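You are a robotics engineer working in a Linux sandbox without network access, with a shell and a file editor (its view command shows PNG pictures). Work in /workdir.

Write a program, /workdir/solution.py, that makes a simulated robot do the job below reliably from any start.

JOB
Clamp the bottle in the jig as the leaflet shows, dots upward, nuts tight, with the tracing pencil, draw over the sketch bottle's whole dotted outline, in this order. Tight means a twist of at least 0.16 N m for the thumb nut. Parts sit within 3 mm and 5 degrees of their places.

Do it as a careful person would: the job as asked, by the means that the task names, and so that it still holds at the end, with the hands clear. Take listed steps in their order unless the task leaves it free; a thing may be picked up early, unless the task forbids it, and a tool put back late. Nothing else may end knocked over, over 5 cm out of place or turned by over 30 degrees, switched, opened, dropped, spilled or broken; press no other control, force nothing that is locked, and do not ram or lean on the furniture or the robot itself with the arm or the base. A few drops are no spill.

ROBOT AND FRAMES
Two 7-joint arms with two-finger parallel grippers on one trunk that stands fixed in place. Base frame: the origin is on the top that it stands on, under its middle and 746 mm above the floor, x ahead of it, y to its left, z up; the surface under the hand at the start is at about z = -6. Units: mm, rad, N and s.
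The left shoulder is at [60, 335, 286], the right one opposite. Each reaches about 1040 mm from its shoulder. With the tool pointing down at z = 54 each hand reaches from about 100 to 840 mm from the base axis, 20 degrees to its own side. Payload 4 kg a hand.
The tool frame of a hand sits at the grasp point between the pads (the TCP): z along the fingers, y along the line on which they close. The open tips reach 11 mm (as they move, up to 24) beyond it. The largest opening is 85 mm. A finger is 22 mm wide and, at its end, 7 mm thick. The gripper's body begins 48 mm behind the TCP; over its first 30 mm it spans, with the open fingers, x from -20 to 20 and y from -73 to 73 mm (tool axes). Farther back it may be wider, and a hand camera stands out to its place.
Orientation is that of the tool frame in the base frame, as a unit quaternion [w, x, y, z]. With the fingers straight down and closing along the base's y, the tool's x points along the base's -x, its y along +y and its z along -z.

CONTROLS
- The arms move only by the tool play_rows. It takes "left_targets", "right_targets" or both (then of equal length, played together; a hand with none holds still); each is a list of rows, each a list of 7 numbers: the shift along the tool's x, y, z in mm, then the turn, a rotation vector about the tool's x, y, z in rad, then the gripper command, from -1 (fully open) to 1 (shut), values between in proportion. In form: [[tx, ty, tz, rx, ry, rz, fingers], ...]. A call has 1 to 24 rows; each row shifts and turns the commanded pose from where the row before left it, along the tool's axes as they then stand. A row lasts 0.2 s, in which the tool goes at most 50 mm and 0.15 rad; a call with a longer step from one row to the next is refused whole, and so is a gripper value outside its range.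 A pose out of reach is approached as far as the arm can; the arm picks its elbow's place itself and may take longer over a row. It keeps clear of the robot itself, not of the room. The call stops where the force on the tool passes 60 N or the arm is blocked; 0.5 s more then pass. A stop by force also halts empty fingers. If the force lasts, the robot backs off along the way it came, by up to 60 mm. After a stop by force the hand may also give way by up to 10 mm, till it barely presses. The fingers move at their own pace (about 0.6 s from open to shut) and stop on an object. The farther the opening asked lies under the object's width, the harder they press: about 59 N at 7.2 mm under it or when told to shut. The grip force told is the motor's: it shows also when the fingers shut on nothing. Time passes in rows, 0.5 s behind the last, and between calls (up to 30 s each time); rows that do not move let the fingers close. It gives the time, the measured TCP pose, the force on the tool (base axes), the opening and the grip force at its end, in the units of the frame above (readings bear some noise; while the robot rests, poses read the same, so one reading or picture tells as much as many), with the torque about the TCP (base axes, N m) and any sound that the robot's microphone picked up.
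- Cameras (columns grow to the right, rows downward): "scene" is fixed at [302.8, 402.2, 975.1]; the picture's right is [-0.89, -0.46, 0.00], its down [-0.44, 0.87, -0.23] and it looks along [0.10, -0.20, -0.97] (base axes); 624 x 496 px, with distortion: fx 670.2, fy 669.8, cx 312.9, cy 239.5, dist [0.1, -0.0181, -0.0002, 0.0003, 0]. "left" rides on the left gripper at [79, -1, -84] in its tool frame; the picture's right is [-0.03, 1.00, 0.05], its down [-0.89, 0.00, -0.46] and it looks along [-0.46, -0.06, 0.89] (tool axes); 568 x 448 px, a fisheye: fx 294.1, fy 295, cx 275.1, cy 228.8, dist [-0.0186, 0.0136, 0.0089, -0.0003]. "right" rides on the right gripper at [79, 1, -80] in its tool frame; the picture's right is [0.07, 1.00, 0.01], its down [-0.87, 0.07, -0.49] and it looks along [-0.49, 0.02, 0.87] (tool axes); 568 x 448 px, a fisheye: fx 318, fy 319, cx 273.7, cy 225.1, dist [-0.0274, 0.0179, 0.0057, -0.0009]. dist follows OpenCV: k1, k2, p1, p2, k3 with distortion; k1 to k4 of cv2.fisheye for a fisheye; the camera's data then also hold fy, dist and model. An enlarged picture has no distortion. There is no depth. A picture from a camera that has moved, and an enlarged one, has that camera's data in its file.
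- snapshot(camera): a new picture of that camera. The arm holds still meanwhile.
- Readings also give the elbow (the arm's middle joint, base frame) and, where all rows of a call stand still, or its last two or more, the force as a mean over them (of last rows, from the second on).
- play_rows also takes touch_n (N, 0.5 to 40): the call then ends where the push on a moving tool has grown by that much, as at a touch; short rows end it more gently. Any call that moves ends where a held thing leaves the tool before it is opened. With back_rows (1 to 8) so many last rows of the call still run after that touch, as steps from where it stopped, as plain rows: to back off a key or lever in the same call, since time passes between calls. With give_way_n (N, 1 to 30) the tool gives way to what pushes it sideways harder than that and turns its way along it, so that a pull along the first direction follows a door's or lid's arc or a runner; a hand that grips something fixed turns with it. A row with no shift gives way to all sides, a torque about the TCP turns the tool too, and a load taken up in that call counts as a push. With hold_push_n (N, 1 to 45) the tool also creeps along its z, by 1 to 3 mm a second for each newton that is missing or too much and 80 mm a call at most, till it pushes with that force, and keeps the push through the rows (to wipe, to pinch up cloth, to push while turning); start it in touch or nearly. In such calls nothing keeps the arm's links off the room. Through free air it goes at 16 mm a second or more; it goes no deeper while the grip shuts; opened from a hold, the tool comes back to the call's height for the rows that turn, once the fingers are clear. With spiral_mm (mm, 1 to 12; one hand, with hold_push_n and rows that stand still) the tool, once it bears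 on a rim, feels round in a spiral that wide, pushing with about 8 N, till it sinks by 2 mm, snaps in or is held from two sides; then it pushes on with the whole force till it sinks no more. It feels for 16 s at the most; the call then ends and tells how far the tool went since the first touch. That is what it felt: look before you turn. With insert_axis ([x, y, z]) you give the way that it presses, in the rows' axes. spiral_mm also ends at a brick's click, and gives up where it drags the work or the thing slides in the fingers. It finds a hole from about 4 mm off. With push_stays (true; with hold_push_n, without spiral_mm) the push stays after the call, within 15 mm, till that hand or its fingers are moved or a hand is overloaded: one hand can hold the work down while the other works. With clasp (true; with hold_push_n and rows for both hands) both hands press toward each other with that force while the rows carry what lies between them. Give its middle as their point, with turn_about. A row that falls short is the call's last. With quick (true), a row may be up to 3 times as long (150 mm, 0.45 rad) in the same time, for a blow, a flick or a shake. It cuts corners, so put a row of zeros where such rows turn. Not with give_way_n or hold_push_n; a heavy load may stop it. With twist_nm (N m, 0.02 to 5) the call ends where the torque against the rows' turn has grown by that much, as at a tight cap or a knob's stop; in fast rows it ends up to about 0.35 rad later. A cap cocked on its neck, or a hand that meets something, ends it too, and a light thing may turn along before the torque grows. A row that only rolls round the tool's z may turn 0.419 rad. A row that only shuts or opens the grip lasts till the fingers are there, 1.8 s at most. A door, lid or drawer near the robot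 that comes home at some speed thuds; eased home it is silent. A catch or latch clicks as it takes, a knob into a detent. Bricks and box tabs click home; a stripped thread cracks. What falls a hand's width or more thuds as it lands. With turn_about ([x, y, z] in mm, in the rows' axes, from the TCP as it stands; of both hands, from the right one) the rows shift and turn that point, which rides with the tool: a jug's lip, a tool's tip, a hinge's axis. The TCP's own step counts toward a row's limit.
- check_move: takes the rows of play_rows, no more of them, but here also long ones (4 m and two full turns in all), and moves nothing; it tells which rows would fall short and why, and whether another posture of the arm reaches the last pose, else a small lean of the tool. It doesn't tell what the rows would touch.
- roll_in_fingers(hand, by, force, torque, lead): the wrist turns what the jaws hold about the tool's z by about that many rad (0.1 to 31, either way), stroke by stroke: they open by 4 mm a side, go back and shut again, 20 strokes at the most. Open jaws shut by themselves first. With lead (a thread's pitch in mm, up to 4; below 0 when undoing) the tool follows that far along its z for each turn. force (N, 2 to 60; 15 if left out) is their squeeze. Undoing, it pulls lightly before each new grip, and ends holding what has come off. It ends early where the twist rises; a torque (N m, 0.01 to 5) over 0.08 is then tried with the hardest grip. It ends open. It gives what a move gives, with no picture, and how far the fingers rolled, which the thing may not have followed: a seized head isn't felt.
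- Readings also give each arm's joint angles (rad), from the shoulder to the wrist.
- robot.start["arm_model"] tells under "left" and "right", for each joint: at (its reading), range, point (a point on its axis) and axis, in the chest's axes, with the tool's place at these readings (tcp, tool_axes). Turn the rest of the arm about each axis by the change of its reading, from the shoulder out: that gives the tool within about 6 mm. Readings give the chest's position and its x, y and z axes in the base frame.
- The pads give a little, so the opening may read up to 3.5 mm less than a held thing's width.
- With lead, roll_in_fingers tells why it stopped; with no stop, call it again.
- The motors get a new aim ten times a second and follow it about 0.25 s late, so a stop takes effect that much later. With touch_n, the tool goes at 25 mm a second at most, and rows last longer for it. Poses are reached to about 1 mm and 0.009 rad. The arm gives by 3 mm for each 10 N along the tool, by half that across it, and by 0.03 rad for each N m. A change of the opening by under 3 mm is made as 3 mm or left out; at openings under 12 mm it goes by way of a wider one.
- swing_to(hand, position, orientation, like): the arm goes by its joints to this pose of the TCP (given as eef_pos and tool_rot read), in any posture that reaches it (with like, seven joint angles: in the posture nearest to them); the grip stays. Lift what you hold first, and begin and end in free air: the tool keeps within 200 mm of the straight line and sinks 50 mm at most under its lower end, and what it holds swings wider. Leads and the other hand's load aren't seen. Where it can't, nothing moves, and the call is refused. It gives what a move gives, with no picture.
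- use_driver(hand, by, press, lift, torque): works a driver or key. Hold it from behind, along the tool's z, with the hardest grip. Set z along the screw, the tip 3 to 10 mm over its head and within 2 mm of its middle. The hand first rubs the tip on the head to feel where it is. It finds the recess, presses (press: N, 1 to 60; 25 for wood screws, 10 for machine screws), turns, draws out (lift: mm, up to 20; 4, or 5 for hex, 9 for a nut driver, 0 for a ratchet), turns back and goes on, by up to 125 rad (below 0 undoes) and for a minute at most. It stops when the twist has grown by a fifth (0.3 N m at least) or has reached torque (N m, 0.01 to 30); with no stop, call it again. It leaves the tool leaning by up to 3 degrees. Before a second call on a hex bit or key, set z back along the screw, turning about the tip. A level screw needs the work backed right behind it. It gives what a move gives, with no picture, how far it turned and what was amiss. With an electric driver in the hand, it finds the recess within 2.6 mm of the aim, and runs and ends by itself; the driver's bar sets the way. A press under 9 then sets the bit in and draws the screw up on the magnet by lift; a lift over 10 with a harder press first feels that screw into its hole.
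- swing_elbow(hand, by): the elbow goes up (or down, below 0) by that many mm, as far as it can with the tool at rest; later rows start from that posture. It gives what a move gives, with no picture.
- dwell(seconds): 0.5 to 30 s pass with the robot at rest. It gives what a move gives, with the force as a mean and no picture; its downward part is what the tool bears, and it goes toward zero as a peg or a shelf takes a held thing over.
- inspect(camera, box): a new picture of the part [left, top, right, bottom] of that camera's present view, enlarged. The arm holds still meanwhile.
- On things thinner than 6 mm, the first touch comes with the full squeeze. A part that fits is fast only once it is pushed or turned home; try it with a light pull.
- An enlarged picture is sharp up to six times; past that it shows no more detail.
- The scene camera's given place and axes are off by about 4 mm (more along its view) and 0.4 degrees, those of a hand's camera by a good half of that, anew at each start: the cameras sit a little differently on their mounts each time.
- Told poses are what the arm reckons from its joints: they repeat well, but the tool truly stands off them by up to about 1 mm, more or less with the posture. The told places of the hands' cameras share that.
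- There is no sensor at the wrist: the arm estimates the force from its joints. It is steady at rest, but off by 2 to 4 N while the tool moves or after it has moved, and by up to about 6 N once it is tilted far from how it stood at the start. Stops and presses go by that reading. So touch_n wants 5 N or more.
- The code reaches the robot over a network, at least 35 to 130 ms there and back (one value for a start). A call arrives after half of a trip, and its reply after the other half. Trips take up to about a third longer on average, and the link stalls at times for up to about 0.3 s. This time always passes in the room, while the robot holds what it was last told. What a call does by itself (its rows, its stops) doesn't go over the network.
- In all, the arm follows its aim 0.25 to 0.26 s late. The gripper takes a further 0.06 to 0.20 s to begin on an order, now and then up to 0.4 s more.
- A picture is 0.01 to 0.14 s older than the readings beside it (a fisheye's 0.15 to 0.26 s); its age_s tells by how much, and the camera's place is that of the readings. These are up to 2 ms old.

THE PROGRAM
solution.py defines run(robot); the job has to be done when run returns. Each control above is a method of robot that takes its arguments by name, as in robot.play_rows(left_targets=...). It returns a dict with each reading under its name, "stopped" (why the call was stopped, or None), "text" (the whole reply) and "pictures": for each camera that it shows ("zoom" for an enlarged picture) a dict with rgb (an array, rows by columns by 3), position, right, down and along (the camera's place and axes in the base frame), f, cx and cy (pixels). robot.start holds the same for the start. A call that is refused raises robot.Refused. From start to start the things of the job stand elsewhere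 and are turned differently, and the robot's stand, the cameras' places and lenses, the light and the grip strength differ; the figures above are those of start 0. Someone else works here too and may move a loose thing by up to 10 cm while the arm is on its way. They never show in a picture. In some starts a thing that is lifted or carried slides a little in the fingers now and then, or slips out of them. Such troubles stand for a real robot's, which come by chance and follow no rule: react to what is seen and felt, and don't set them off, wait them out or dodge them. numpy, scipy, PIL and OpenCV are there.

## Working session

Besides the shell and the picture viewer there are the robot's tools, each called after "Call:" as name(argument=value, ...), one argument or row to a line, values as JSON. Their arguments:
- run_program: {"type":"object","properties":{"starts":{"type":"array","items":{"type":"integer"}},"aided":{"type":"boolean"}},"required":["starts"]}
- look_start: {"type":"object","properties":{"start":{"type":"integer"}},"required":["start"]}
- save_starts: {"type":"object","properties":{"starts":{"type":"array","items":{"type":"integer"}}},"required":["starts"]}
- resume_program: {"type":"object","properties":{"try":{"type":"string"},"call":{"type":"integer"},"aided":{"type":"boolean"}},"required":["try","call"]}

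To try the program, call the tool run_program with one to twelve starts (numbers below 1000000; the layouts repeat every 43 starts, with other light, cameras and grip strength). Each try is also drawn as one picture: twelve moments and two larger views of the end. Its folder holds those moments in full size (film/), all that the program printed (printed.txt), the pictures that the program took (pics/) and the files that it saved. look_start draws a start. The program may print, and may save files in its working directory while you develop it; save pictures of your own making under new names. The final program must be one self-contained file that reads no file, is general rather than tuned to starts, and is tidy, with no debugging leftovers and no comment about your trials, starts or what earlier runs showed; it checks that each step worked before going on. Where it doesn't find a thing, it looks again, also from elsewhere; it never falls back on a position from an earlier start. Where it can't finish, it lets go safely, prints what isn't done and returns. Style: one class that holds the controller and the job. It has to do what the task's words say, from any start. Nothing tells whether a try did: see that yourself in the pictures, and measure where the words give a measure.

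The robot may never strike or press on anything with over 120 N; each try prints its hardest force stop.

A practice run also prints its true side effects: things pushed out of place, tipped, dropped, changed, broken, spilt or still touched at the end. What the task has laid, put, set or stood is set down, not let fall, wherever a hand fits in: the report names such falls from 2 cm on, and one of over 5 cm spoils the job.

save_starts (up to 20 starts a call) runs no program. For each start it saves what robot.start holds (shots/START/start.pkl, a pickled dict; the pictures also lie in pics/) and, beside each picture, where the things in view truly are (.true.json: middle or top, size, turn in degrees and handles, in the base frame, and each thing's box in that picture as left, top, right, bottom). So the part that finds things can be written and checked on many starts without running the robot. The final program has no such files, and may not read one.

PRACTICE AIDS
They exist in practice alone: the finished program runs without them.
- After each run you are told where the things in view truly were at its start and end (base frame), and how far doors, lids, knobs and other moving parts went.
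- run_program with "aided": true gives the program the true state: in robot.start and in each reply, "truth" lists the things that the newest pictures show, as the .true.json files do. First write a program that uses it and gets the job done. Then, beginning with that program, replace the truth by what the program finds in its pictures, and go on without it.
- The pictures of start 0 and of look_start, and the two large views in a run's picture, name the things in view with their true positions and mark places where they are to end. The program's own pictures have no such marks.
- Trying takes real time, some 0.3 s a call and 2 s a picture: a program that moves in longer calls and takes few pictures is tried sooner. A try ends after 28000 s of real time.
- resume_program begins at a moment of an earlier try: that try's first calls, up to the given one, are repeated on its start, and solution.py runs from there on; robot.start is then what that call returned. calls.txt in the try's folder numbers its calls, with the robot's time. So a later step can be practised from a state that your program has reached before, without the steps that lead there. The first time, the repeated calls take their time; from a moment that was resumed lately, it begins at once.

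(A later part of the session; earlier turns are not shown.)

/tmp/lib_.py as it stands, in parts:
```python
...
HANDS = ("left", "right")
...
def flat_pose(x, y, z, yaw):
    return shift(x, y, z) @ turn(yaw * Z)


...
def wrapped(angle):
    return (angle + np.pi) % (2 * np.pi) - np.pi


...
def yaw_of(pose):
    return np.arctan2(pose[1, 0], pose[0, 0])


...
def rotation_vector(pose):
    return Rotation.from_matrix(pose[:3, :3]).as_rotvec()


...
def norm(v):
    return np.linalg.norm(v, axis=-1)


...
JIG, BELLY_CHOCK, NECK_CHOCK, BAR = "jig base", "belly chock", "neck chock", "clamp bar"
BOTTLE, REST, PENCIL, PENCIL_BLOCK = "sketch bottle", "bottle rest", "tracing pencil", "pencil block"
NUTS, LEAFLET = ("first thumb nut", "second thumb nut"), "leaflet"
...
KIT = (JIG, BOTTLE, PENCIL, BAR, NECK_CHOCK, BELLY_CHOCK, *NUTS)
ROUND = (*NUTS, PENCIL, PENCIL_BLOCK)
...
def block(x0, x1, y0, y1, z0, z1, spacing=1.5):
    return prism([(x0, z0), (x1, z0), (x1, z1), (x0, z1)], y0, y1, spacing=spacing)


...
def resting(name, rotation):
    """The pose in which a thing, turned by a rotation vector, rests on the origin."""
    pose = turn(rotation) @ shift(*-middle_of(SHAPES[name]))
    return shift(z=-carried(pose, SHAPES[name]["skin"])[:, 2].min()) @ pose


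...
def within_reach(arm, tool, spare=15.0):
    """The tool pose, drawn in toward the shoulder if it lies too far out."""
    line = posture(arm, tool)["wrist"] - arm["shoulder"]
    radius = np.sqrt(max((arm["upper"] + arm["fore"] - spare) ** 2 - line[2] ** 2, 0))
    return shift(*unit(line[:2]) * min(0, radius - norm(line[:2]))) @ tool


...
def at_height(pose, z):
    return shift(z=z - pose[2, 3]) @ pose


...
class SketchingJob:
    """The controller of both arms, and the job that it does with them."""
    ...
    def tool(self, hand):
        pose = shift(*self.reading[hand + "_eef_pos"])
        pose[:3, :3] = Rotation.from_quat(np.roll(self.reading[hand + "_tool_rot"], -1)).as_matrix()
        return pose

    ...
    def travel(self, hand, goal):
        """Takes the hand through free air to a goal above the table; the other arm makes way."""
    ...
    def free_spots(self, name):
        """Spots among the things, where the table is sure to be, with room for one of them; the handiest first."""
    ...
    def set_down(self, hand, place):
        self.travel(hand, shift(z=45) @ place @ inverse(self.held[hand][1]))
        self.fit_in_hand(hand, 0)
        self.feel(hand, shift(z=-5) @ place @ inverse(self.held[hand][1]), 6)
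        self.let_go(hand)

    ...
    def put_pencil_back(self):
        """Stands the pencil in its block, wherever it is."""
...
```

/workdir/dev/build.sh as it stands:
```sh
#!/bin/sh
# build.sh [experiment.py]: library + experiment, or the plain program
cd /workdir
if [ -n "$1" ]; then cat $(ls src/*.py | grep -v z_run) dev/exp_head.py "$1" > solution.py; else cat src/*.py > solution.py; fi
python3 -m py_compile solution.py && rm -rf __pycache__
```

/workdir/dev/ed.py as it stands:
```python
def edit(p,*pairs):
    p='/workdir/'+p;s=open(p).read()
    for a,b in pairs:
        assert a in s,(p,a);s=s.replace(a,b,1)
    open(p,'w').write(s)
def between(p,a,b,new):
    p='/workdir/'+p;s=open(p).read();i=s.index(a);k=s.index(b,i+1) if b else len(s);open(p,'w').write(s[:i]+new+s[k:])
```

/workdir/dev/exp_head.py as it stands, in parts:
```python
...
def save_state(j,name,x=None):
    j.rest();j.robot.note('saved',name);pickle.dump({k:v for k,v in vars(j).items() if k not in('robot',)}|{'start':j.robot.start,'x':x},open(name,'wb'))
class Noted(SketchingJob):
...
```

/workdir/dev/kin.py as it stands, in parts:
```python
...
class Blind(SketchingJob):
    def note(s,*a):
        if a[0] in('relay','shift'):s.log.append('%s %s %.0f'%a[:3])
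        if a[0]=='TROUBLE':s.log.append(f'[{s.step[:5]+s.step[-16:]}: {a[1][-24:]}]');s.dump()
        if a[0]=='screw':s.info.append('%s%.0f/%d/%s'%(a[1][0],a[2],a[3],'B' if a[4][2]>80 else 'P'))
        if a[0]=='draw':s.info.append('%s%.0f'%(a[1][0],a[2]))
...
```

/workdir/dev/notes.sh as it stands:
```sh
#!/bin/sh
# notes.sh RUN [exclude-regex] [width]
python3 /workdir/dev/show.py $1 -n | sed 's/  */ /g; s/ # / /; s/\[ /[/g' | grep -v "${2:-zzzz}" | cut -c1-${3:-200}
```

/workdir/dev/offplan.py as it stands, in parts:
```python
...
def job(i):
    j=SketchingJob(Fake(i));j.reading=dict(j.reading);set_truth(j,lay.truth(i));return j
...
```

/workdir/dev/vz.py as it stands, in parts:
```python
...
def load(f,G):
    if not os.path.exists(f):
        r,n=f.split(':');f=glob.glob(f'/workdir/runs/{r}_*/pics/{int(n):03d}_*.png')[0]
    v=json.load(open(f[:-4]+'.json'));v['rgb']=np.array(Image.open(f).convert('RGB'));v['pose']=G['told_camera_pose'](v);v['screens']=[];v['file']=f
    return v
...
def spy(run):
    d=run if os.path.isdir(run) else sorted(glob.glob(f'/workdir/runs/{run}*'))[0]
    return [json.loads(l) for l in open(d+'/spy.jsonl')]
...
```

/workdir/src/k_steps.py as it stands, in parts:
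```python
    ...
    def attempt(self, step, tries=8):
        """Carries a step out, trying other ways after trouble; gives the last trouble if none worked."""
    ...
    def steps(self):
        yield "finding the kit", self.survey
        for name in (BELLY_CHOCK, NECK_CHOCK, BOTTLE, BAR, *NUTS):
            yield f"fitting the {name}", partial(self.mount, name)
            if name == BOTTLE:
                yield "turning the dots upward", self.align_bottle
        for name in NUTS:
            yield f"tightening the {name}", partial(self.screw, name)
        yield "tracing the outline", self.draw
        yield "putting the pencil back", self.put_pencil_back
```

```bash
cd /workdir/dev && export OMP_NUM_THREADS=1 && cat > ../src/z_run.py <<'EOF'


def run(robot):
    SketchingJob(robot).run()
EOF
python3 - <<'EOF'
from ed import *
edit('src/k_steps.py',('''        yield "putting the pencil back", self.put_pencil_back
''','''        yield "putting the pencil back", self.put_pencil_back
        yield "checking the bottle", partial(self.align_bottle, 2.5, 0.07)

    def put_away(self):
        """Sets down whatever the hands hold."""
        for hand, (name, _) in list(self.held.items()):
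            if name == PENCIL and len(self.spoilt) < 2:
                self.put_pencil_back()
                continue
            pose = resting(name, rotation_vector(self.tool(hand) @ self.held[hand][1]))
            places = [flat_pose(*spot, self.table, yaw) @ pose for spot in self.free_spots(name) for yaw in np.arange(8) * np.pi / 4]
            plan = self.plan(name, None, [], places)
            if "hand" in plan:
                self.set_down(hand, plan["place"])

    def stand_clear(self):
        for hand in HANDS:
            if self.tool(hand)[2, 3] < self.table + 220:
                self.travel(hand, within_reach(self.arms[hand], at_height(self.aims[hand], self.table + 240)))

    def run(self):
        steps = list(self.steps())
        for index, (_, step) in enumerate(steps):
            reason = self.attempt(step)
            if reason:
                self.attempt(self.put_away)
                print(f"Stopped, as {reason}. Not done: " + ", ".join(title for title, _ in steps[index:]) + ".")
                break
        else:
            print("The bottle is clamped, its outline is traced and the pencil is back in its block.")
        self.attempt(self.stand_clear, 2)
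'''))
EOF
cat > x_survey2.py <<'EOF'
def run(robot):
    import traceback,time
    robot=Spy(robot);j=Noted(robot);t=time.process_time()
    try:r=j.attempt(j.survey,2)
    except Exception:r=traceback.format_exc();robot.note('CRASH',r)
    save_state(j,'survey.pkl');print(str(r)[-60:],'cpu',round(time.process_time()-t))
EOF
cat > x_job.py <<'EOF'
class Job(Noted):
    def steps(s):
        for title,step in super().steps():
            def go(title=title,step=step):
                s.note('STEP',title,round(s.reading['time']))
                if not s.spoilt and title in('fitting the belly chock','tightening the first thumb nut','tracing the outline'):save_state(s,title[:3]+'.pkl')
                step()
            yield title,go
def run(robot):
    import traceback
    robot=Spy(robot);j=Job(robot)
    try:j.run()
    except Exception:r=traceback.format_exc();robot.note('CRASH',r);print('CRASH',r[-100:])
    save_state(j,'end.pkl')
EOF
./build.sh dev/x_survey2.py; cat top.py vz.py
```

```text
from kin import *
# top.py seed layouts : top view of failures
def draw(i,seed):
    msg=one((i,seed))[0];print(msg)
    j=Blind.__new__(Blind);vars(j).update(pickle.load(open(f'/tmp/fail{i}_{seed}.pkl','rb')));j.robot=Kin(i)
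    im=np.full((400,560,3),255,np.uint8);P=lambda p:(int(280-p[1]*.35),int(290-p[0]*.35))
    for s in j.kit_spheres():cv2.circle(im,P(s),int(s[3]*.35),(120,120,120))
    h,g=j.last;arm=j.arms[h]
    for S,c in((j.other_arm(h),(255,0,0)),(swept(arm,[j.aims[h]]),(0,170,0)),(swept(arm,[g]),(0,0,255))):
        for s in S[::2]:cv2.circle(im,P(s),int(s[3]*.35),c)
    for _,p in j.waiting_places(other(h)):cv2.circle(im,P(p[:3,3]),2,(255,0,255),-1)
    print('  goal: trunk %.0f kit %.0f arm %.0f'%tuple(clearance(arm,g,j.opening(h),S) for S in(j.trunk,j.kit_spheres()[len(j.trunk):],j.other_arm(h))),'alone',bool(j.route(h,g,True)))
    cv2.putText(im,f'{i} {j.step}',(5,15),0,.5,(0,0,0));return im
from multiprocessing import Pool
with Pool(2) as p:mont(p.starmap(draw,[(int(i),int(sys.argv[1])) for i in sys.argv[2:]]),3,480)
import json,glob,os,sys,numpy as np,cv2
from PIL import Image
def lib(*names):
    g={};t=''.join(open(f).read() for f in sorted(glob.glob('/workdir/src/*.py')) if not names or os.path.basename(f)[0] in names)
    f=f'/tmp/lib_{"".join(names)}.py';open(f,'w').write(t);exec(compile(t,f,'exec'),g)
    return g
def load(f,G):
    if not os.path.exists(f):
        r,n=f.split(':');f=glob.glob(f'/workdir/runs/{r}_*/pics/{int(n):03d}_*.png')[0]
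    v=json.load(open(f[:-4]+'.json'));v['rgb']=np.array(Image.open(f).convert('RGB'));v['pose']=G['told_camera_pose'](v);v['screens']=[];v['file']=f
    return v
def overlay(G,v,items,others=(),k=1):
    im=cv2.resize(v['rgb'],None,fx=k,fy=k,interpolation=cv2.INTER_CUBIC)
    for shape,pose in items:
        eye=v['pose'][:3,3];P,_=G['outline'](shape,G['carried'](np.linalg.inv(pose),eye));P=G['carried'](pose,P)
        P=P[~G['hidden'](P,eye,[(shape['solids'],pose),*v['screens'],*others])]
        for u in G['project'](v,P):
            if abs(u).max()<5000: cv2.circle(im,(int(((u[0]+.5)*k-.5)*16),int(((u[1]+.5)*k-.5)*16)),16,(0,255,0),-1,cv2.LINE_AA,4)
    return im
def mont(ims,cols,w,out='/tmp/m.png'):
    ims=[cv2.resize(i,None,fx=w/max(i.shape[:2]),fy=w/max(i.shape[:2]),interpolation=cv2.INTER_AREA) for i in ims]
    h=max(i.shape[0] for i in ims);M=np.zeros((h*((len(ims)+cols-1)//cols),w*cols,3),np.uint8)
    for k,i in enumerate(ims):M[h*(k//cols):h*(k//cols)+i.shape[0],w*(k%cols):w*(k%cols)+i.shape[1]]=i if i.ndim==3 else i[...,None]
    Image.fromarray(M).save(out)
def spy(run):
    d=run if os.path.isdir(run) else sorted(glob.glob(f'/workdir/runs/{run}*'))[0]
    return [json.loads(l) for l in open(d+'/spy.jsonl')]
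def toolpose(run,n,h):
    from scipy.spatial.transform import Rotation
    last=None
    for e in spy(run):
        r=e.get('r',{})
        if h+'_eef_pos' in r:last=r
        if r.get('file','').startswith(f'pics/{n:03d}_'):break
    q=last[h+'_tool_rot'];T=np.eye(4);T[:3,3]=last[h+'_eef_pos'];T[:3,:3]=Rotation.from_quat(q[1:]+q[:1]).as_matrix();return T,last[h+'_opening']
def survey(d,G,tags=None):
    import pickle
    out=[]
    for tag,v in pickle.load(open(d+'/views.pkl','rb')):
        if tags and tag not in tags:continue
        v['rgb']=np.array(Image.open(d+'/'+v['file']).convert('RGB'));v['tag']=tag
        v['screens']=[(G['hand_solids'](85)[:7],v['tool'])] if 'tool' in v else []
        out.append(v)
    return out
```

Call:
run_program(
  starts=[0,1,3,6,14,17,29,130],
)

```text
start 0: the program ran to its end; ended at 52 s after 56 calls; force stops 0; side effects: none; picture: runs/036_start0/film.png
truly, at the start (base frame, mm): jig base middle [343.0, 252.0, 44.0], turned 52.0 degrees; belly chock middle [421.0, 430.0, 9.0], turned 34.0 degrees; neck chock middle [383.0, 109.0, 14.0], turned -15.0 degrees; sketch bottle middle [118.0, 115.0, 33.0], turned -134.0 degrees; clamp bar middle [466.0, 514.0, 6.0], turned -33.0 degrees; thumb nut middle [518.0, 288.0, 1.0], turned -144.0 degrees; thumb nut middle [612.0, 292.0, 1.0], turned 29.0 degrees; tracing pencil middle [235.0, -17.0, 62.0], turned -27.0 degrees; sketching leaflet middle [561.0, -5.0, 130.0], turned -146.0 degrees; pencil block middle [235.0, -17.0, 17.0], turned -134.0 degrees; bottle rest middle [124.0, 108.0, 11.0], turned 136.0 degrees
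truly, at the end (base frame, mm): jig base middle [343.0, 252.0, 44.0], turned 52.0 degrees; belly chock middle [421.0, 430.0, 9.0], turned 34.0 degrees; neck chock middle [383.0, 109.0, 14.0], turned -15.0 degrees; sketch bottle middle [118.0, 115.0, 33.0], turned -134.0 degrees; clamp bar middle [466.0, 514.0, 6.0], turned -33.0 degrees; thumb nut middle [518.0, 288.0, 1.0], turned -144.0 degrees; thumb nut middle [612.0, 292.0, 1.0], turned 29.0 degrees; tracing pencil middle [235.0, -17.0, 62.0], turned -27.0 degrees; bottle rest middle [124.0, 108.0, 11.0], turned 136.0 degrees; pencil block middle [235.0, -17.0, 17.0], turned -134.0 degrees; sketching leaflet middle [561.0, -5.0, 130.0], turned -146.0 degrees
None cpu 9

start 1: the program ran to its end; ended at 43 s after 47 calls; force stops 0; side effects: none; picture: runs/036_start1/film.png
truly, at the start (base frame, mm): jig base middle [183.0, -44.0, 42.0], turned 78.0 degrees; belly chock middle [195.0, 206.0, 7.0], turned -83.0 degrees; neck chock middle [414.0, -167.0, 12.0], turned 27.0 degrees; sketch bottle middle [291.0, -334.0, 31.0], turned -116.0 degrees; clamp bar middle [52.0, 176.0, 4.0], turned -47.0 degrees; thumb nut middle [363.0, -59.0, -1.0], turned 143.0 degrees; thumb nut middle [369.0, -7.0, -1.0], turned -79.0 degrees; tracing pencil middle [330.0, -190.0, 60.0], turned -140.0 degrees; sketching leaflet middle [554.0, 110.0, 120.0], turned -93.0 degrees; pencil block middle [330.0, -190.0, 15.0], turned -94.0 degrees; bottle rest middle [299.0, -338.0, 9.0], turned 154.0 degrees; art brush middle [698.0, -574.0, 117.0], turned 22.0 degrees; art brush middle [708.0, -582.0, 119.0], turned 25.0 degrees; acrylic tub middle [748.0, -382.0, 27.0], turned -95.0 degrees; art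 brush middle [708.0, -600.0, 119.0], turned -22.0 degrees; art brush middle [700.0, -609.0, 119.0], turned -55.0 degrees
truly, at the end (base frame, mm): jig base middle [183.0, -44.0, 42.0], turned 78.0 degrees; belly chock middle [195.0, 206.0, 7.0], turned -83.0 degrees; neck chock middle [414.0, -167.0, 12.0], turned 27.0 degrees; sketch bottle middle [291.0, -334.0, 31.0], turned -116.0 degrees; clamp bar middle [52.0, 176.0, 4.0], turned -47.0 degrees; thumb nut middle [363.0, -59.0, -1.0], turned 143.0 degrees; thumb nut middle [369.0, -7.0, -1.0], turned -79.0 degrees; tracing pencil middle [330.0, -190.0, 60.0], turned -140.0 degrees; pencil block middle [330.0, -190.0, 15.0], turned -94.0 degrees; bottle rest middle [299.0, -338.0, 9.0], turned 154.0 degrees; sketching leaflet middle [554.0, 110.0, 120.0], turned -93.0 degrees
None cpu 9

start 3: the program ran to its end; ended at 77 s after 64 calls; force stops 0; side effects: none; picture: runs/036_start3/film.png
truly, at the start (base frame, mm): jig base middle [269.0, -247.0, 41.0], turned -90.0 degrees; belly chock middle [102.0, -77.0, 6.0], turned 156.0 degrees; neck chock middle [370.0, -473.0, 11.0], turned -169.0 degrees; sketch bottle middle [164.0, -559.0, 30.0], turned -121.0 degrees; clamp bar middle [386.0, -263.0, 3.0], turned -50.0 degrees; thumb nut middle [389.0, -126.0, -2.0], turned 123.0 degrees; thumb nut middle [319.0, 101.0, -2.0], turned -146.0 degrees; tracing pencil middle [234.0, -416.0, 59.0], turned 27.0 degrees; sketching leaflet middle [578.0, -173.0, 119.0], turned -77.0 degrees; pencil block middle [234.0, -416.0, 14.0], turned -100.0 degrees; bottle rest middle [172.0, -564.0, 8.0], turned 149.0 degrees; art brush middle [562.0, -841.0, 121.0], turned -121.0 degrees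; art brush middle [593.0, -825.0, 119.0], turned -44.0 degrees; art brush middle [591.0, -837.0, 120.0], turned -37.0 degrees; art brush middle [574.0, -845.0, 120.0], turned -89.0 degrees; acrylic tub middle [683.0, -684.0, 31.0], turned -78.0 degrees
truly, at the end (base frame, mm): jig base middle [269.0, -247.0, 41.0], turned -90.0 degrees; belly chock middle [102.0, -77.0, 6.0], turned 156.0 degrees; neck chock middle [370.0, -473.0, 11.0], turned -169.0 degrees; sketch bottle middle [164.0, -559.0, 30.0], turned -121.0 degrees; clamp bar middle [386.0, -263.0, 3.0], turned -50.0 degrees; thumb nut middle [389.0, -126.0, -2.0], turned 123.0 degrees; thumb nut middle [319.0, 101.0, -2.0], turned -146.0 degrees; tracing pencil middle [234.0, -416.0, 59.0], turned 27.0 degrees; pencil block middle [234.0, -416.0, 14.0], turned -100.0 degrees; sketching leaflet middle [578.0, -173.0, 119.0], turned -77.0 degrees; bottle rest middle [172.0, -564.0, 8.0], turned 149.0 degrees
None cpu 8

start 6: the program ran to its end; ended at 105 s after 82 calls; force stops 0; side effects: none; picture: runs/036_start6/film.png
truly, at the start (base frame, mm): jig base middle [217.0, 13.0, 49.0], turned 147.0 degrees; belly chock middle [404.0, 240.0, 14.0], turned -75.0 degrees; neck chock middle [350.0, 118.0, 19.0], turned -39.0 degrees; sketch bottle middle [-58.0, -193.0, 38.0], turned -144.0 degrees; clamp bar middle [162.0, -136.0, 11.0], turned -34.0 degrees; thumb nut middle [114.0, 167.0, 6.0], turned -38.0 degrees; thumb nut middle [55.0, 128.0, 6.0], turned 36.0 degrees; tracing pencil middle [31.0, -122.0, 67.0], turned -145.0 degrees; sketching leaflet middle [433.0, -196.0, 134.0], turned -112.0 degrees
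truly, at the end (base frame, mm): jig base middle [217.0, 13.0, 49.0], turned 147.0 degrees; belly chock middle [404.0, 240.0, 14.0], turned -75.0 degrees; neck chock middle [350.0, 118.0, 19.0], turned -39.0 degrees; sketch bottle middle [-58.0, -193.0, 38.0], turned -144.0 degrees; clamp bar middle [162.0, -136.0, 11.0], turned -34.0 degrees; thumb nut middle [114.0, 167.0, 6.0], turned -38.0 degrees; thumb nut middle [55.0, 128.0, 6.0], turned 36.0 degrees; tracing pencil middle [31.0, -122.0, 67.0], turned -145.0 degrees; pencil block middle [31.0, -122.0, 22.0], turned 176.0 degrees; sketching leaflet middle [433.0, -196.0, 134.0], turned -112.0 degrees; art brush middle [13.0, -635.0, 131.0], turned -160.0 degrees; sketching brush holder middle [33.0, -627.0, 77.0], turned -177.0 degrees; bottle rest middle [-52.0, -201.0, 16.0], turned 126.0 degrees
None cpu 14

start 14: the program ran to its end; ended at 26 s after 46 calls; force stops 0; side effects: none; picture: runs/036_start14/film.png
truly, at the start (base frame, mm): jig base middle [414.0, 69.0, 45.0], turned -178.0 degrees; belly chock middle [299.0, 244.0, 10.0], turned -20.0 degrees; neck chock middle [437.0, 213.0, 15.0], turned 111.0 degrees; sketch bottle middle [124.0, 7.0, 34.0], turned 176.0 degrees; clamp bar middle [639.0, -3.0, 7.0], turned 173.0 degrees; thumb nut middle [459.0, -61.0, 2.0], turned 153.0 degrees; thumb nut middle [513.0, -46.0, 2.0], turned -3.0 degrees; tracing pencil middle [237.0, -16.0, 63.0], turned -162.0 degrees; sketching leaflet middle [536.0, -212.0, 121.0], turned 177.0 degrees; pencil block middle [237.0, -16.0, 18.0], turned 168.0 degrees
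truly, at the end (base frame, mm): jig base middle [414.0, 69.0, 45.0], turned -178.0 degrees; belly chock middle [299.0, 244.0, 10.0], turned -20.0 degrees; neck chock middle [437.0, 213.0, 15.0], turned 111.0 degrees; sketch bottle middle [124.0, 7.0, 34.0], turned 176.0 degrees; clamp bar middle [639.0, -3.0, 7.0], turned 173.0 degrees; thumb nut middle [459.0, -61.0, 2.0], turned 153.0 degrees; thumb nut middle [513.0, -46.0, 2.0], turned -3.0 degrees; tracing pencil middle [237.0, -16.0, 63.0], turned -162.0 degrees; sketching leaflet middle [536.0, -212.0, 121.0], turned 177.0 degrees; pencil block middle [237.0, -16.0, 18.0], turned 168.0 degrees; bottle rest middle [124.0, -2.0, 12.0], turned 86.0 degrees
None cpu 10

start 17: the program ran to its end; ended at 40 s after 42 calls; force stops 0; side effects: none; picture: runs/036_start17/film.png
truly, at the start (base frame, mm): jig base middle [162.0, 84.0, 43.0], turned 87.0 degrees; belly chock middle [271.0, -85.0, 8.0], turned 0.0 degrees; neck chock middle [277.0, 151.0, 13.0], turned -1.0 degrees; sketch bottle middle [219.0, 311.0, 32.0], turned 100.0 degrees; clamp bar middle [64.0, -232.0, 5.0], turned -59.0 degrees; thumb nut middle [160.0, -71.0, 0.0], turned -7.0 degrees; thumb nut middle [61.0, -60.0, 0.0], turned -176.0 degrees; tracing pencil middle [47.0, 171.0, 61.0], turned -151.0 degrees; bottle rest middle [210.0, 309.0, 10.0], turned 10.0 degrees; pencil block middle [47.0, 171.0, 16.0], turned 69.0 degrees
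truly, at the end (base frame, mm): jig base middle [162.0, 84.0, 43.0], turned 87.0 degrees; belly chock middle [271.0, -85.0, 8.0], turned 0.0 degrees; neck chock middle [277.0, 151.0, 13.0], turned -1.0 degrees; sketch bottle middle [219.0, 311.0, 32.0], turned 100.0 degrees; clamp bar middle [64.0, -232.0, 5.0], turned -59.0 degrees; thumb nut middle [160.0, -71.0, 0.0], turned -7.0 degrees; thumb nut middle [61.0, -60.0, 0.0], turned -176.0 degrees; tracing pencil middle [47.0, 171.0, 61.0], turned -151.0 degrees; sketching brush holder middle [-125.0, 673.0, 66.0], turned 110.0 degrees; pencil block middle [47.0, 171.0, 16.0], turned 69.0 degrees; bottle rest middle [210.0, 309.0, 10.0], turned 10.0 degrees; sketching leaflet middle [-197.0, 73.0, 124.0], turned 76.0 degrees; acrylic tub middle [-333.0, 492.0, 29.0], turned 88.0 degrees
None cpu 8

start 29: the program ran to its end; ended at 44 s after 49 calls; force stops 0; side effects: none; picture: runs/036_start29/film.png
truly, at the start (base frame, mm): jig base middle [335.0, 8.0, 44.0], turned 96.0 degrees; belly chock middle [483.0, -70.0, 9.0], turned 144.0 degrees; neck chock middle [97.0, -211.0, 14.0], turned 115.0 degrees; sketch bottle middle [778.0, -113.0, 33.0], turned 12.0 degrees; clamp bar middle [392.0, -244.0, 6.0], turned 62.0 degrees; thumb nut middle [481.0, 73.0, 1.0], turned 157.0 degrees; thumb nut middle [154.0, -27.0, 1.0], turned 92.0 degrees; tracing pencil middle [609.0, -37.0, 62.0], turned 51.0 degrees; sketching leaflet middle [472.0, 283.0, 136.0], turned 7.0 degrees; pencil block middle [609.0, -37.0, 17.0], turned 10.0 degrees; bottle rest middle [777.0, -103.0, 11.0], turned -78.0 degrees
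truly, at the end (base frame, mm): jig base middle [335.0, 8.0, 44.0], turned 96.0 degrees; belly chock middle [483.0, -70.0, 9.0], turned 144.0 degrees; neck chock middle [97.0, -211.0, 14.0], turned 115.0 degrees; sketch bottle middle [778.0, -113.0, 33.0], turned 12.0 degrees; clamp bar middle [392.0, -244.0, 6.0], turned 62.0 degrees; thumb nut middle [481.0, 73.0, 1.0], turned 157.0 degrees; thumb nut middle [154.0, -27.0, 1.0], turned 92.0 degrees; tracing pencil middle [609.0, -37.0, 62.0], turned 51.0 degrees; sketching leaflet middle [472.0, 283.0, 136.0], turned 7.0 degrees; pencil block middle [609.0, -37.0, 17.0], turned 10.0 degrees
None cpu 12

start 130: the program ran to its end; ended at 74 s after 65 calls; force stops 0; side effects: none; picture: runs/036_start130/film.png
truly, at the start (base frame, mm): jig base middle [183.0, -44.0, 42.0], turned 78.0 degrees; belly chock middle [195.0, 206.0, 7.0], turned -83.0 degrees; neck chock middle [414.0, -167.0, 12.0], turned 27.0 degrees; sketch bottle middle [291.0, -334.0, 31.0], turned -116.0 degrees; clamp bar middle [52.0, 176.0, 4.0], turned -47.0 degrees; thumb nut middle [363.0, -59.0, -1.0], turned 143.0 degrees; thumb nut middle [369.0, -7.0, -1.0], turned -79.0 degrees; tracing pencil middle [330.0, -190.0, 60.0], turned -140.0 degrees; sketching leaflet middle [554.0, 110.0, 120.0], turned -93.0 degrees; pencil block middle [330.0, -190.0, 15.0], turned -94.0 degrees; bottle rest middle [299.0, -338.0, 9.0], turned 154.0 degrees; acrylic tub middle [748.0, -382.0, 27.0], turned -95.0 degrees; art brush middle [698.0, -574.0, 117.0], turned 22.0 degrees; art brush middle [708.0, -600.0, 119.0], turned -22.0 degrees; art brush middle [700.0, -609.0, 119.0], turned -55.0 degrees; sketching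 brush holder middle [688.0, -592.0, 68.0], turned -73.0 degrees
truly, at the end (base frame, mm): jig base middle [183.0, -44.0, 42.0], turned 78.0 degrees; belly chock middle [195.0, 206.0, 7.0], turned -83.0 degrees; neck chock middle [414.0, -167.0, 12.0], turned 27.0 degrees; sketch bottle middle [291.0, -334.0, 31.0], turned -116.0 degrees; clamp bar middle [52.0, 176.0, 4.0], turned -47.0 degrees; thumb nut middle [363.0, -59.0, -1.0], turned 143.0 degrees; thumb nut middle [369.0, -7.0, -1.0], turned -79.0 degrees; tracing pencil middle [330.0, -190.0, 60.0], turned -140.0 degrees; art brush middle [698.0, -574.0, 117.0], turned 22.0 degrees; art brush middle [708.0, -582.0, 119.0], turned 25.0 degrees; art brush middle [708.0, -600.0, 119.0], turned -22.0 degrees; art brush middle [700.0, -609.0, 119.0], turned -55.0 degrees; pencil block middle [330.0, -190.0, 15.0], turned -94.0 degrees; sketching brush holder middle [688.0, -592.0, 68.0], turned -73.0 degrees; bottle rest middle [299.0, -338.0, 9.0], turned 154.0 degrees; acrylic tub middle [748.0, -382.0, 27.0], turned -95.0 degrees
None cpu 11
```

```bash
cd /workdir/dev && export OMP_NUM_THREADS=1 && cat > chk.py <<'EOF'
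# chk.py RUN [file]: surveyed poses against the layout's truth
from offplan import *
f=sys.argv[2] if sys.argv[2:] else 'fit.pkl'
for d in sorted(glob.glob(f'/workdir/runs/{sys.argv[1]}_*'),key=lambda d:int(d.split('start')[1])):
    i=int(d.split('start')[1])
    if not os.path.exists(d+'/'+f):print(i,'none');continue
    st=pickle.load(open(d+'/'+f,'rb'));j=job(i%43);out=[]
    sup={}
    for e in spy(d):
        n=e.get('note','')
        if n.startswith('identify'):sup[n[9:].rsplit(' ',1)[0]]=n.rsplit(' ',1)[1]
    for n in (*KIT,LEAFLET):
        if n not in st['poses'] or n not in j.poses:out.append('   --   ');continue
        P=st['poses'][n];T=min([j.poses[m] for m in(NUTS if n in NUTS else [n]) if m in j.poses],key=lambda T:norm(T[:2,3]-P[:2,3]))
        a=0 if n in ROUND else np.degrees(abs(wrapped((yaw_of(P)-yaw_of(T))*(k:=1 if n in(JIG,BOTTLE,LEAFLET) else 2))/k))
        out.append('%s %.0f/%.0f%s %s'%(n.split()[-2 if n in(BELLY_CHOCK,NECK_CHOCK,JIG) else -1][:3],norm(T[:2,3]-P[:2,3]),a,'' if P[2,2]>.99 else 'UPSET',sup.get(n,'')[1:]))
    print(i,'looks',sum(e.get('note','').startswith('look') for e in spy(d)),'cal',*['%.2f'%c for c in st['calibration'].values()],'|'.join(out))
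EOF
python3 chk.py 036 survey.pkl; grep -h TROUBLE ../runs/036_*/spy.jsonl | head
```

```text
0 looks 3 cal 0.63 1.00 jig 1/0 .92|bot 0/0 .93|pen 2/0 .76|bar 2/0 .97|nec 2/0 .85|bel 2/0 .95|nut 3/0 .9|nut 2/0 .96|lea 8/2 
1 looks 2 cal 0.95 1.00 jig 0/0 .88|bot 2/0 .87|pen 1/0 .67|bar 1/0 .98|nec 2/1 .86|bel 0/0 .88|nut 2/0 .87|nut 1/0 .87|lea 6/0 
3 looks 3 cal 1.00 1.00 jig 1/0 .95|bot 1/0 .95|pen 1/0 .99|bar 2/0 .99|nec 1/0 .92|bel 1/1 .97|nut 1/0 .82|nut 3/0 .92|lea 1/2 
6 looks 5 cal 0.79 0.99 jig 0/0 .89|bot 2/0 .95|pen 6/0 .75|bar 2/0 .93|nec 1/0 .81|bel 1/0 .92|nut 2/0 .0|nut 4/0 .0|lea 3/1 
14 looks 2 cal 0.99 1.00 jig 1/0 .89|bot 1/1 .94|pen 0/0 .8|bar 1/0 .97|nec 1/0 .94|bel 1/0 .95|nut 1/0 .96|nut 1/0 .94|lea 10/0 
17 looks 2 cal 0.98 0.98 jig 1/0 .84|bot 1/0 .96|pen 1/0 .71|bar 1/0 .87|nec 1/0 .93|bel 1/0 .9|nut 1/0 .0|nut 1/0 .97|   --   
29 looks 3 cal 0.98 0.99 jig 1/0 .86|bot 1/0 .92|pen 1/0 .7|bar 1/0 .97|nec 1/1 .9|bel 2/0 .99|nut 1/0 .96|nut 1/0 .98|lea 6/2 
130 looks 6 cal 1.00 1.00 jig 2/0 .93|bot 3/0 .87|pen 3/0 .76|bar 1/0 .0|nec 2/0 .92|bel 1/0 .93|nut 3/0 .91|nut 3/0 .83|lea 7/0 
```

```bash
cd /workdir/dev && export OMP_NUM_THREADS=1 && ./build.sh dev/x_job.py; (nohup nice python3 kin.py 0 > /tmp/kin0.txt 2>&1 &) ; sleep 2
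```

```text
(no output)
```

Call:
run_program(
  starts=[215,216,218,223,224,229],
)

```text
start 215: the program ran to its end; ended at 2367 s after 2089 calls; force stops 0; side effects: none; picture: runs/037_start215/film.png
truly, at the start (base frame, mm): jig base middle [343.0, 252.0, 44.0], turned 52.0 degrees; belly chock middle [421.0, 430.0, 9.0], turned 34.0 degrees; neck chock middle [383.0, 109.0, 14.0], turned -15.0 degrees; sketch bottle middle [118.0, 115.0, 33.0], turned -134.0 degrees; clamp bar middle [466.0, 514.0, 6.0], turned -33.0 degrees; thumb nut middle [518.0, 288.0, 1.0], turned -144.0 degrees; thumb nut middle [612.0, 292.0, 1.0], turned 29.0 degrees; tracing pencil middle [235.0, -17.0, 62.0], turned -27.0 degrees; sketching leaflet middle [561.0, -5.0, 130.0], turned -146.0 degrees; pencil block middle [235.0, -17.0, 17.0], turned -134.0 degrees; bottle rest middle [124.0, 108.0, 11.0], turned 136.0 degrees
truly, at the end (base frame, mm): jig base middle [354.0, 252.0, 44.0], turned 45.0 degrees; belly chock middle [385.0, 283.0, 29.0], turned 46.0 degrees; neck chock middle [308.0, 205.0, 34.0], turned -135.0 degrees; sketch bottle middle [354.0, 252.0, 54.0], turned 135.0 degrees; clamp bar middle [308.0, 205.0, 66.0], turned -135.0 degrees; thumb nut middle [282.0, 231.0, 85.0], turned 10.0 degrees; thumb nut middle [334.0, 179.0, 85.0], turned 54.0 degrees; tracing pencil middle [453.0, 158.0, 51.0], turned -95.0 degrees; sketching leaflet middle [561.0, -5.0, 130.0], turned -146.0 degrees; pencil block middle [234.0, -19.0, 17.0], turned -134.0 degrees; bottle rest middle [124.0, 108.0, 11.0], turned 136.0 degrees
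Stopped, as the pencil doesn't go into its block. Not done: tracing the outline, putting the pencil back, checking the bottle.

start 216: the program ran to its end; ended at 2823 s after 2474 calls; force stops 0; side effects: none; picture: runs/037_start216/film.png
truly, at the start (base frame, mm): jig base middle [183.0, -44.0, 42.0], turned 78.0 degrees; belly chock middle [195.0, 206.0, 7.0], turned -83.0 degrees; neck chock middle [414.0, -167.0, 12.0], turned 27.0 degrees; sketch bottle middle [291.0, -334.0, 31.0], turned -116.0 degrees; clamp bar middle [52.0, 176.0, 4.0], turned -47.0 degrees; thumb nut middle [363.0, -59.0, -1.0], turned 143.0 degrees; thumb nut middle [369.0, -7.0, -1.0], turned -79.0 degrees; tracing pencil middle [330.0, -190.0, 60.0], turned -140.0 degrees; sketching leaflet middle [554.0, 109.0, 120.0], turned -93.0 degrees; art brush middle [698.0, -574.0, 117.0], turned 22.0 degrees; art brush middle [708.0, -582.0, 119.0], turned 25.0 degrees; bottle rest middle [299.0, -339.0, 9.0], turned 154.0 degrees; art brush middle [708.0, -600.0, 119.0], turned -22.0 degrees; sketching brush holder middle [688.0, -592.0, 68.0], turned -73.0 degrees; acrylic tub middle [748.0, -382.0, 27.0], turned -95.0 degrees; pencil block middle [330.0, -190.0, 15.0], turned -94.0 degrees
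truly, at the end (base frame, mm): jig base middle [187.0, -42.0, 42.0], turned 76.0 degrees; belly chock middle [198.0, 1.0, 27.0], turned 76.0 degrees; neck chock middle [171.0, -105.0, 32.0], turned 76.0 degrees; sketch bottle middle [187.0, -41.0, 52.0], turned 166.0 degrees; clamp bar middle [171.0, -105.0, 64.0], turned 76.0 degrees; thumb nut middle [135.0, -96.0, 83.0], turned -164.0 degrees; thumb nut middle [207.0, -114.0, 83.0], turned -20.0 degrees; tracing pencil middle [325.0, -114.0, 1.0], turned 43.0 degrees; pencil block middle [304.0, -212.0, 15.0], turned -96.0 degrees; sketching leaflet middle [554.0, 109.0, 120.0], turned -93.0 degrees; bottle rest middle [299.0, -338.0, 9.0], turned 154.0 degrees
Stopped, as the pencil doesn't go into its block. Not done: tracing the outline, putting the pencil back, checking the bottle.

start 218: the program ran to its end; ended at 648 s after 351 calls; force stops 0; side effects: none; picture: runs/037_start218/film.png
truly, at the start (base frame, mm): jig base middle [269.0, -247.0, 41.0], turned -90.0 degrees; belly chock middle [102.0, -77.0, 6.0], turned 156.0 degrees; neck chock middle [370.0, -473.0, 11.0], turned -169.0 degrees; sketch bottle middle [164.0, -559.0, 30.0], turned -121.0 degrees; clamp bar middle [386.0, -263.0, 3.0], turned -50.0 degrees; thumb nut middle [389.0, -126.0, -2.0], turned 123.0 degrees; thumb nut middle [319.0, 101.0, -2.0], turned -146.0 degrees; tracing pencil middle [234.0, -416.0, 59.0], turned 27.0 degrees; sketching leaflet middle [578.0, -173.0, 119.0], turned -77.0 degrees; pencil block middle [234.0, -416.0, 14.0], turned -100.0 degrees; bottle rest middle [172.0, -564.0, 8.0], turned 149.0 degrees; art brush middle [562.0, -841.0, 121.0], turned -121.0 degrees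; art brush middle [593.0, -825.0, 119.0], turned -44.0 degrees; art brush middle [591.0, -837.0, 120.0], turned -37.0 degrees; art brush middle [574.0, -845.0, 120.0], turned -89.0 degrees; acrylic tub middle [683.0, -684.0, 31.0], turned -78.0 degrees
truly, at the end (base frame, mm): 
Stopped, as no room. Not done: fitting the second thumb nut, tightening the first thumb nut, tightening the second thumb nut, tracing the outline, putting the pencil back, checking the bottle.

start 223: the program ran to its end; ended at 848 s after 513 calls; force stops 0; side effects: none; picture: runs/037_start223/film.png
truly, at the start (base frame, mm): jig base middle [379.0, -269.0, 48.0], turned -133.0 degrees; belly chock middle [225.0, -205.0, 13.0], turned -78.0 degrees; neck chock middle [392.0, -477.0, 18.0], turned -49.0 degrees; sketch bottle middle [504.0, -538.0, 36.0], turned -22.0 degrees; clamp bar middle [168.0, -77.0, 10.0], turned 95.0 degrees; thumb nut middle [260.0, -106.0, 5.0], turned -91.0 degrees; thumb nut middle [300.0, 138.0, 5.0], turned -96.0 degrees; tracing pencil middle [507.0, -354.0, 66.0], turned -38.0 degrees; sketching leaflet middle [575.0, -5.0, 137.0], turned -43.0 degrees; bottle rest middle [507.0, -529.0, 15.0], turned -112.0 degrees; pencil block middle [507.0, -354.0, 21.0], turned -62.0 degrees
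truly, at the end (base frame, mm): jig base middle [379.0, -269.0, 48.0], turned -133.0 degrees; belly chock middle [349.0, -302.0, 33.0], turned -133.0 degrees; neck chock middle [423.0, -221.0, 38.0], turned -133.0 degrees; sketch bottle middle [378.0, -270.0, 57.0], turned -43.0 degrees; clamp bar middle [423.0, -221.0, 70.0], turned 47.0 degrees; thumb nut middle [450.0, -246.0, 95.0], turned 135.0 degrees; thumb nut middle [300.0, 138.0, 5.0], turned -96.0 degrees; tracing pencil middle [507.0, -354.0, 66.0], turned -38.0 degrees; pencil block middle [507.0, -354.0, 21.0], turned -62.0 degrees; sketching leaflet middle [575.0, -5.0, 137.0], turned -43.0 degrees; bottle rest middle [507.0, -529.0, 15.0], turned -112.0 degrees
Stopped, as no room. Not done: fitting the second thumb nut, tightening the first thumb nut, tightening the second thumb nut, tracing the outline, putting the pencil back, checking the bottle.

start 224: the program ran to its end; ended at 2835 s after 2521 calls; force stops 0; side effects: none; picture: runs/037_start224/film.png
truly, at the start (base frame, mm): jig base middle [187.0, -13.0, 47.0], turned 46.0 degrees; belly chock middle [231.0, 164.0, 12.0], turned 70.0 degrees; neck chock middle [239.0, -231.0, 17.0], turned 20.0 degrees; sketch bottle middle [394.0, -334.0, 36.0], turned -71.0 degrees; clamp bar middle [416.0, 65.0, 9.0], turned -161.0 degrees; thumb nut middle [101.0, 254.0, 4.0], turned -141.0 degrees; thumb nut middle [368.0, 223.0, 4.0], turned -11.0 degrees; tracing pencil middle [471.0, -154.0, 65.0], turned -163.0 degrees; sketching leaflet middle [555.0, 131.0, 128.0], turned -86.0 degrees; pencil block middle [471.0, -154.0, 20.0], turned -127.0 degrees; bottle rest middle [403.0, -331.0, 14.0], turned -161.0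 degrees
truly, at the end (base frame, mm): jig base middle [187.0, -13.0, 47.0], turned 44.0 degrees; belly chock middle [219.0, 17.0, 32.0], turned 44.0 degrees; neck chock middle [141.0, -59.0, 37.0], turned -136.0 degrees; sketch bottle middle [187.0, -14.0, 57.0], turned 134.0 degrees; clamp bar middle [141.0, -59.0, 69.0], turned 44.0 degrees; thumb nut middle [115.0, -32.0, 88.0], turned -115.0 degrees; thumb nut middle [167.0, -85.0, 88.0], turned 8.0 degrees; tracing pencil middle [303.0, -143.0, 6.0], turned -109.0 degrees; pencil block middle [472.0, -152.0, 20.0], turned -126.0 degrees; bottle rest middle [403.0, -330.0, 14.0], turned -161.0 degrees; sketching leaflet middle [555.0, 131.0, 128.0], turned -86.0 degrees
Stopped, as the pencil doesn't go into its block. Not done: tracing the outline, putting the pencil back, checking the bottle.

start 229: the program ran to its end; ended at 175 s after 144 calls; force stops 0; side effects: jig chock neck on the floor; picture: runs/037_start229/film.png
truly, at the start (base frame, mm): jig base middle [414.0, 69.0, 45.0], turned -178.0 degrees; belly chock middle [299.0, 244.0, 10.0], turned -20.0 degrees; neck chock middle [437.0, 213.0, 15.0], turned 111.0 degrees; sketch bottle middle [124.0, 7.0, 34.0], turned 176.0 degrees; clamp bar middle [639.0, -3.0, 7.0], turned 173.0 degrees; thumb nut middle [459.0, -61.0, 2.0], turned 153.0 degrees; thumb nut middle [513.0, -46.0, 2.0], turned -3.0 degrees; tracing pencil middle [237.0, -16.0, 63.0], turned -162.0 degrees; sketching leaflet middle [536.0, -211.0, 121.0], turned 177.0 degrees; pencil block middle [237.0, -16.0, 18.0], turned 168.0 degrees
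truly, at the end (base frame, mm): jig base middle [414.0, 69.0, 45.0], turned -178.0 degrees; belly chock middle [370.0, 67.0, 30.0], turned -178.0 degrees; neck chock middle [460.0, 668.0, -734.0], turned 47.0 degrees; sketch bottle middle [124.0, 7.0, 34.0], turned 176.0 degrees; clamp bar middle [639.0, -3.0, 7.0], turned 173.0 degrees; thumb nut middle [459.0, -61.0, 2.0], turned 153.0 degrees; thumb nut middle [513.0, -46.0, 2.0], turned -3.0 degrees; tracing pencil middle [237.0, -16.0, 63.0], turned -162.0 degrees; pencil block middle [237.0, -16.0, 18.0], turned 168.0 degrees
Stopped, as there is no clear way for the left hand. Not done: fitting the neck chock, fitting the sketch bottle, turning the dots upward, fitting the clamp bar, fitting the first thumb nut, fitting the second thumb nut, tightening the first thumb nut, tightening the second thumb nut, tracing the outline, putting the pencil back, checking the bottle.
```

```bash
cd /workdir/dev; cat /tmp/kin0.txt | cut -c1-230 | awk 'length>62'; for s in 215 216 218 223 224 229; do echo == $s; ./notes.sh 037_start$s | grep "STEP\|TROUBLE\|relay" | cut -c1-80 | awk '{k=$0; sub(/^ *[0-9]+ /,"",k); if(k!=p)printf "%s;", $0; p=k}' | sed 's/STEP //g; s/TROUBLE/!!/g; s/the //g'; echo; done
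```

```text
TypeError: Blind.align_bottle() takes 1 positional argument but 3 were given
The above exception was the direct cause of the following exception:
    for s,bad in p.imap(one,[(i,seed) for i in ids or range(43)]):
                 ~~~~~~^^^^^^^^^^^^^^^^^^^^^^^^^^^^^^^^^^^^^^^^^^
TypeError: Blind.align_bottle() takes 1 positional argument but 3 were given
== 215
0 finding kit 0;53 fitting belly chock 55;102 fitting neck chock 111;152 fitting sketch bottle 174;191 turning dots upward 232;199 fitting clamp bar 238;249 fitting first thumb nut 297;302 fitting second thumb nut 356;342 tightening first thumb nut 401;645 !! first thumb nut doesn't come tight;647 tightening first thumb nut 709;740 tightening second thumb nut 866;902 tracing outline 1129;933 !! there is no clear way for left hand;934 tracing outline 1166;1046 !! pencil doesn't follow outline;1047 tracing outline 1307;1239 !! dots aren't where they were;1240 tracing outline 1520;1298 !! there is no clear way for left hand;1299 tracing outline 1591;1436 !! pencil doesn't follow outline;1437 tracing outline 1737;1582 !! pencil doesn't go into its block;1583 tracing outline 1875;1706 !! pencil doesn't go into its block;1707 tracing outline 1995;1837 !! pencil doesn't go into its block;
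== 216
0 finding kit 0;47 fitting belly chock 51;98 fitting neck chock 123;144 fitting sketch bottle 192;190 turning dots upward 269;198 fitting clamp bar 275;249 fitting first thumb nut 362;277 !! fingers missed first thumb nut;279 fitting first thumb nut 398;359 fitting second thumb nut 503;409 tightening first thumb nut 556;640 tightening second thumb nut 891;805 tracing outline 1165;1229 !! pencil doesn't follow outline;1230 tracing outline 1595;1348 !! pencil doesn't go into its block;1349 tracing outline 1708;1478 !! pencil doesn't go into its block;1479 tracing outline 1831;1616 !! pencil doesn't go into its block;1617 tracing outline 1966;1760 !! pencil doesn't go into its block;1762 tracing outline 2108;1893 !! pencil doesn't go into its block;1895 tracing outline 2238;2037 !! pencil doesn't go into its block;2039 tracing outline 2382;2163 !! pencil doesn't go into its block;
== 218
0 finding kit 0;49 fitting belly chock 52;103 fitting neck chock 124;158 fitting sketch bottle 202;196 turning dots upward 253;228 fitting clamp bar 296;268 fitting first thumb nut 342;308 fitting second thumb nut 386;329 !! second thumb nut slipped out of fingers;330 fitting second thumb nut 416;343 relay second thumb nut -inf [0. 0. 1. 0. 0. 0.];343 !! no room;344 fitting second thumb nut 456;344 relay second thumb nut -inf [0. 0. 1. 0. 0. 0.];344 !! no room;345 fitting second thumb nut 487;345 relay second thumb nut -inf [0. 0. 1. 0. 0. 0.];345 !! no room;346 fitting second thumb nut 519;346 relay second thumb nut -inf [0. 0. 1. 0. 0. 0.];346 !! no room;347 fitting second thumb nut 551;347 relay second thumb nut -inf [0. 0. 1. 0. 0. 0.];347 !! no room;348 fitting second thumb nut 583;348 relay second thumb nut -inf [0. 0. 1. 0. 0. 0.];348 !! no room;349 fitting second thumb nut 615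;349 relay second thumb nut -inf [0. 0. 1. 0. 0. 0.];349 !! no room;
== 223
0 finding kit 0;77 fitting belly chock 108;111 fitting neck chock 151;149 fitting sketch bottle 214;194 turning dots upward 268;221 fitting clamp bar 300;256 fitting first thumb nut 346;320 fitting second thumb nut 440;377 relay second thumb nut 2.328509300296055 [1. -0. 0. 313. -60. 8.26];451 !! second thumb nut isn't found;452 fitting second thumb nut 672;452 relay second thumb nut -25.537248861607054 [-0.97 0.26 0. 326.76 -61.81 8.26;505 relay second thumb nut -inf [0. 0. 1. 0. 0. 0.];505 !! no room;506 fitting second thumb nut 779;506 relay second thumb nut -inf [0. 0. 1. 0. 0. 0.];506 !! no room;507 fitting second thumb nut 790;507 relay second thumb nut -inf [0. 0. 1. 0. 0. 0.];507 !! no room;508 fitting second thumb nut 801;508 relay second thumb nut -inf [0. 0. 1. 0. 0. 0.];508 !! no room;509 fitting second thumb nut 812;509 relay second thumb nut -inf [0. 0. 1. 0. 0. 0.];509 !! no room;510 fitting second thumb nut 823;510 relay second thumb nut -inf [0. 0. 1. 0. 0. 0.];510 !! no room;511 fitting second thumb nut 835;511 relay second thumb nut -inf [0. 0. 1. 0. 0. 0.];511 !! no room;
== 224
0 finding kit 0;77 fitting belly chock 101;119 fitting neck chock 149;148 !! fingers missed neck chock;150 fitting neck chock 206;210 fitting sketch bottle 294;259 turning dots upward 355;287 fitting clamp bar 382;331 fitting first thumb nut 434;375 fitting second thumb nut 487;424 tightening first thumb nut 541;584 tightening second thumb nut 810;754 tracing outline 1081;1288 !! a part of outline isn't drawn over;1289 tracing outline 1597;1384 !! jig can't be held down;1385 tracing outline 1728;1652 !! pencil's tip isn't seen;1653 tracing outline 2016;1782 !! pencil doesn't go into its block;1783 tracing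 outline 2135;1921 !! pencil doesn't go into its block;1922 tracing outline 2261;2032 !! pencil doesn't go into its block;2033 tracing outline 2364;2157 !! pencil doesn't go into its block;2158 tracing outline 2480;2266 !! pencil doesn't go into its block;
== 229
0 finding kit 0;42 fitting belly chock 26;97 fitting neck chock 95;112 !! neck chock slipped out of fingers;113 fitting neck chock 120;129 relay neck chock -13.245329243931302 [0. 0. 1. 200. 220. -6.24];130 !! there is no clear way for left hand;131 fitting neck chock 148;131 relay neck chock -40.2453292439313 [0. 0. 1. 200. 220. -6.24];132 !! there is no clear way for left hand;133 fitting neck chock 152;133 relay neck chock -70.24532924393131 [0. 0. 1. 200. 220. -6.24];134 !! there is no clear way for left hand;135 fitting neck chock 157;135 relay neck chock -100.24532924393131 [0. 0. 1. 200. 220. -6.24];136 !! there is no clear way for left hand;137 fitting neck chock 161;137 relay neck chock -130.2453292439313 [0. 0. 1. 200. 220. -6.24];138 !! there is no clear way for left hand;139 fitting neck chock 165;139 relay neck chock -160.2453292439313 [0. 0. 1. 200. 220. -6.24];140 !! there is no clear way for left hand;141 fitting neck chock 170;141 relay neck chock -190.2453292439313 [0. 0. 1. 200. 220. -6.24];142 !! there is no clear way for left hand;
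```

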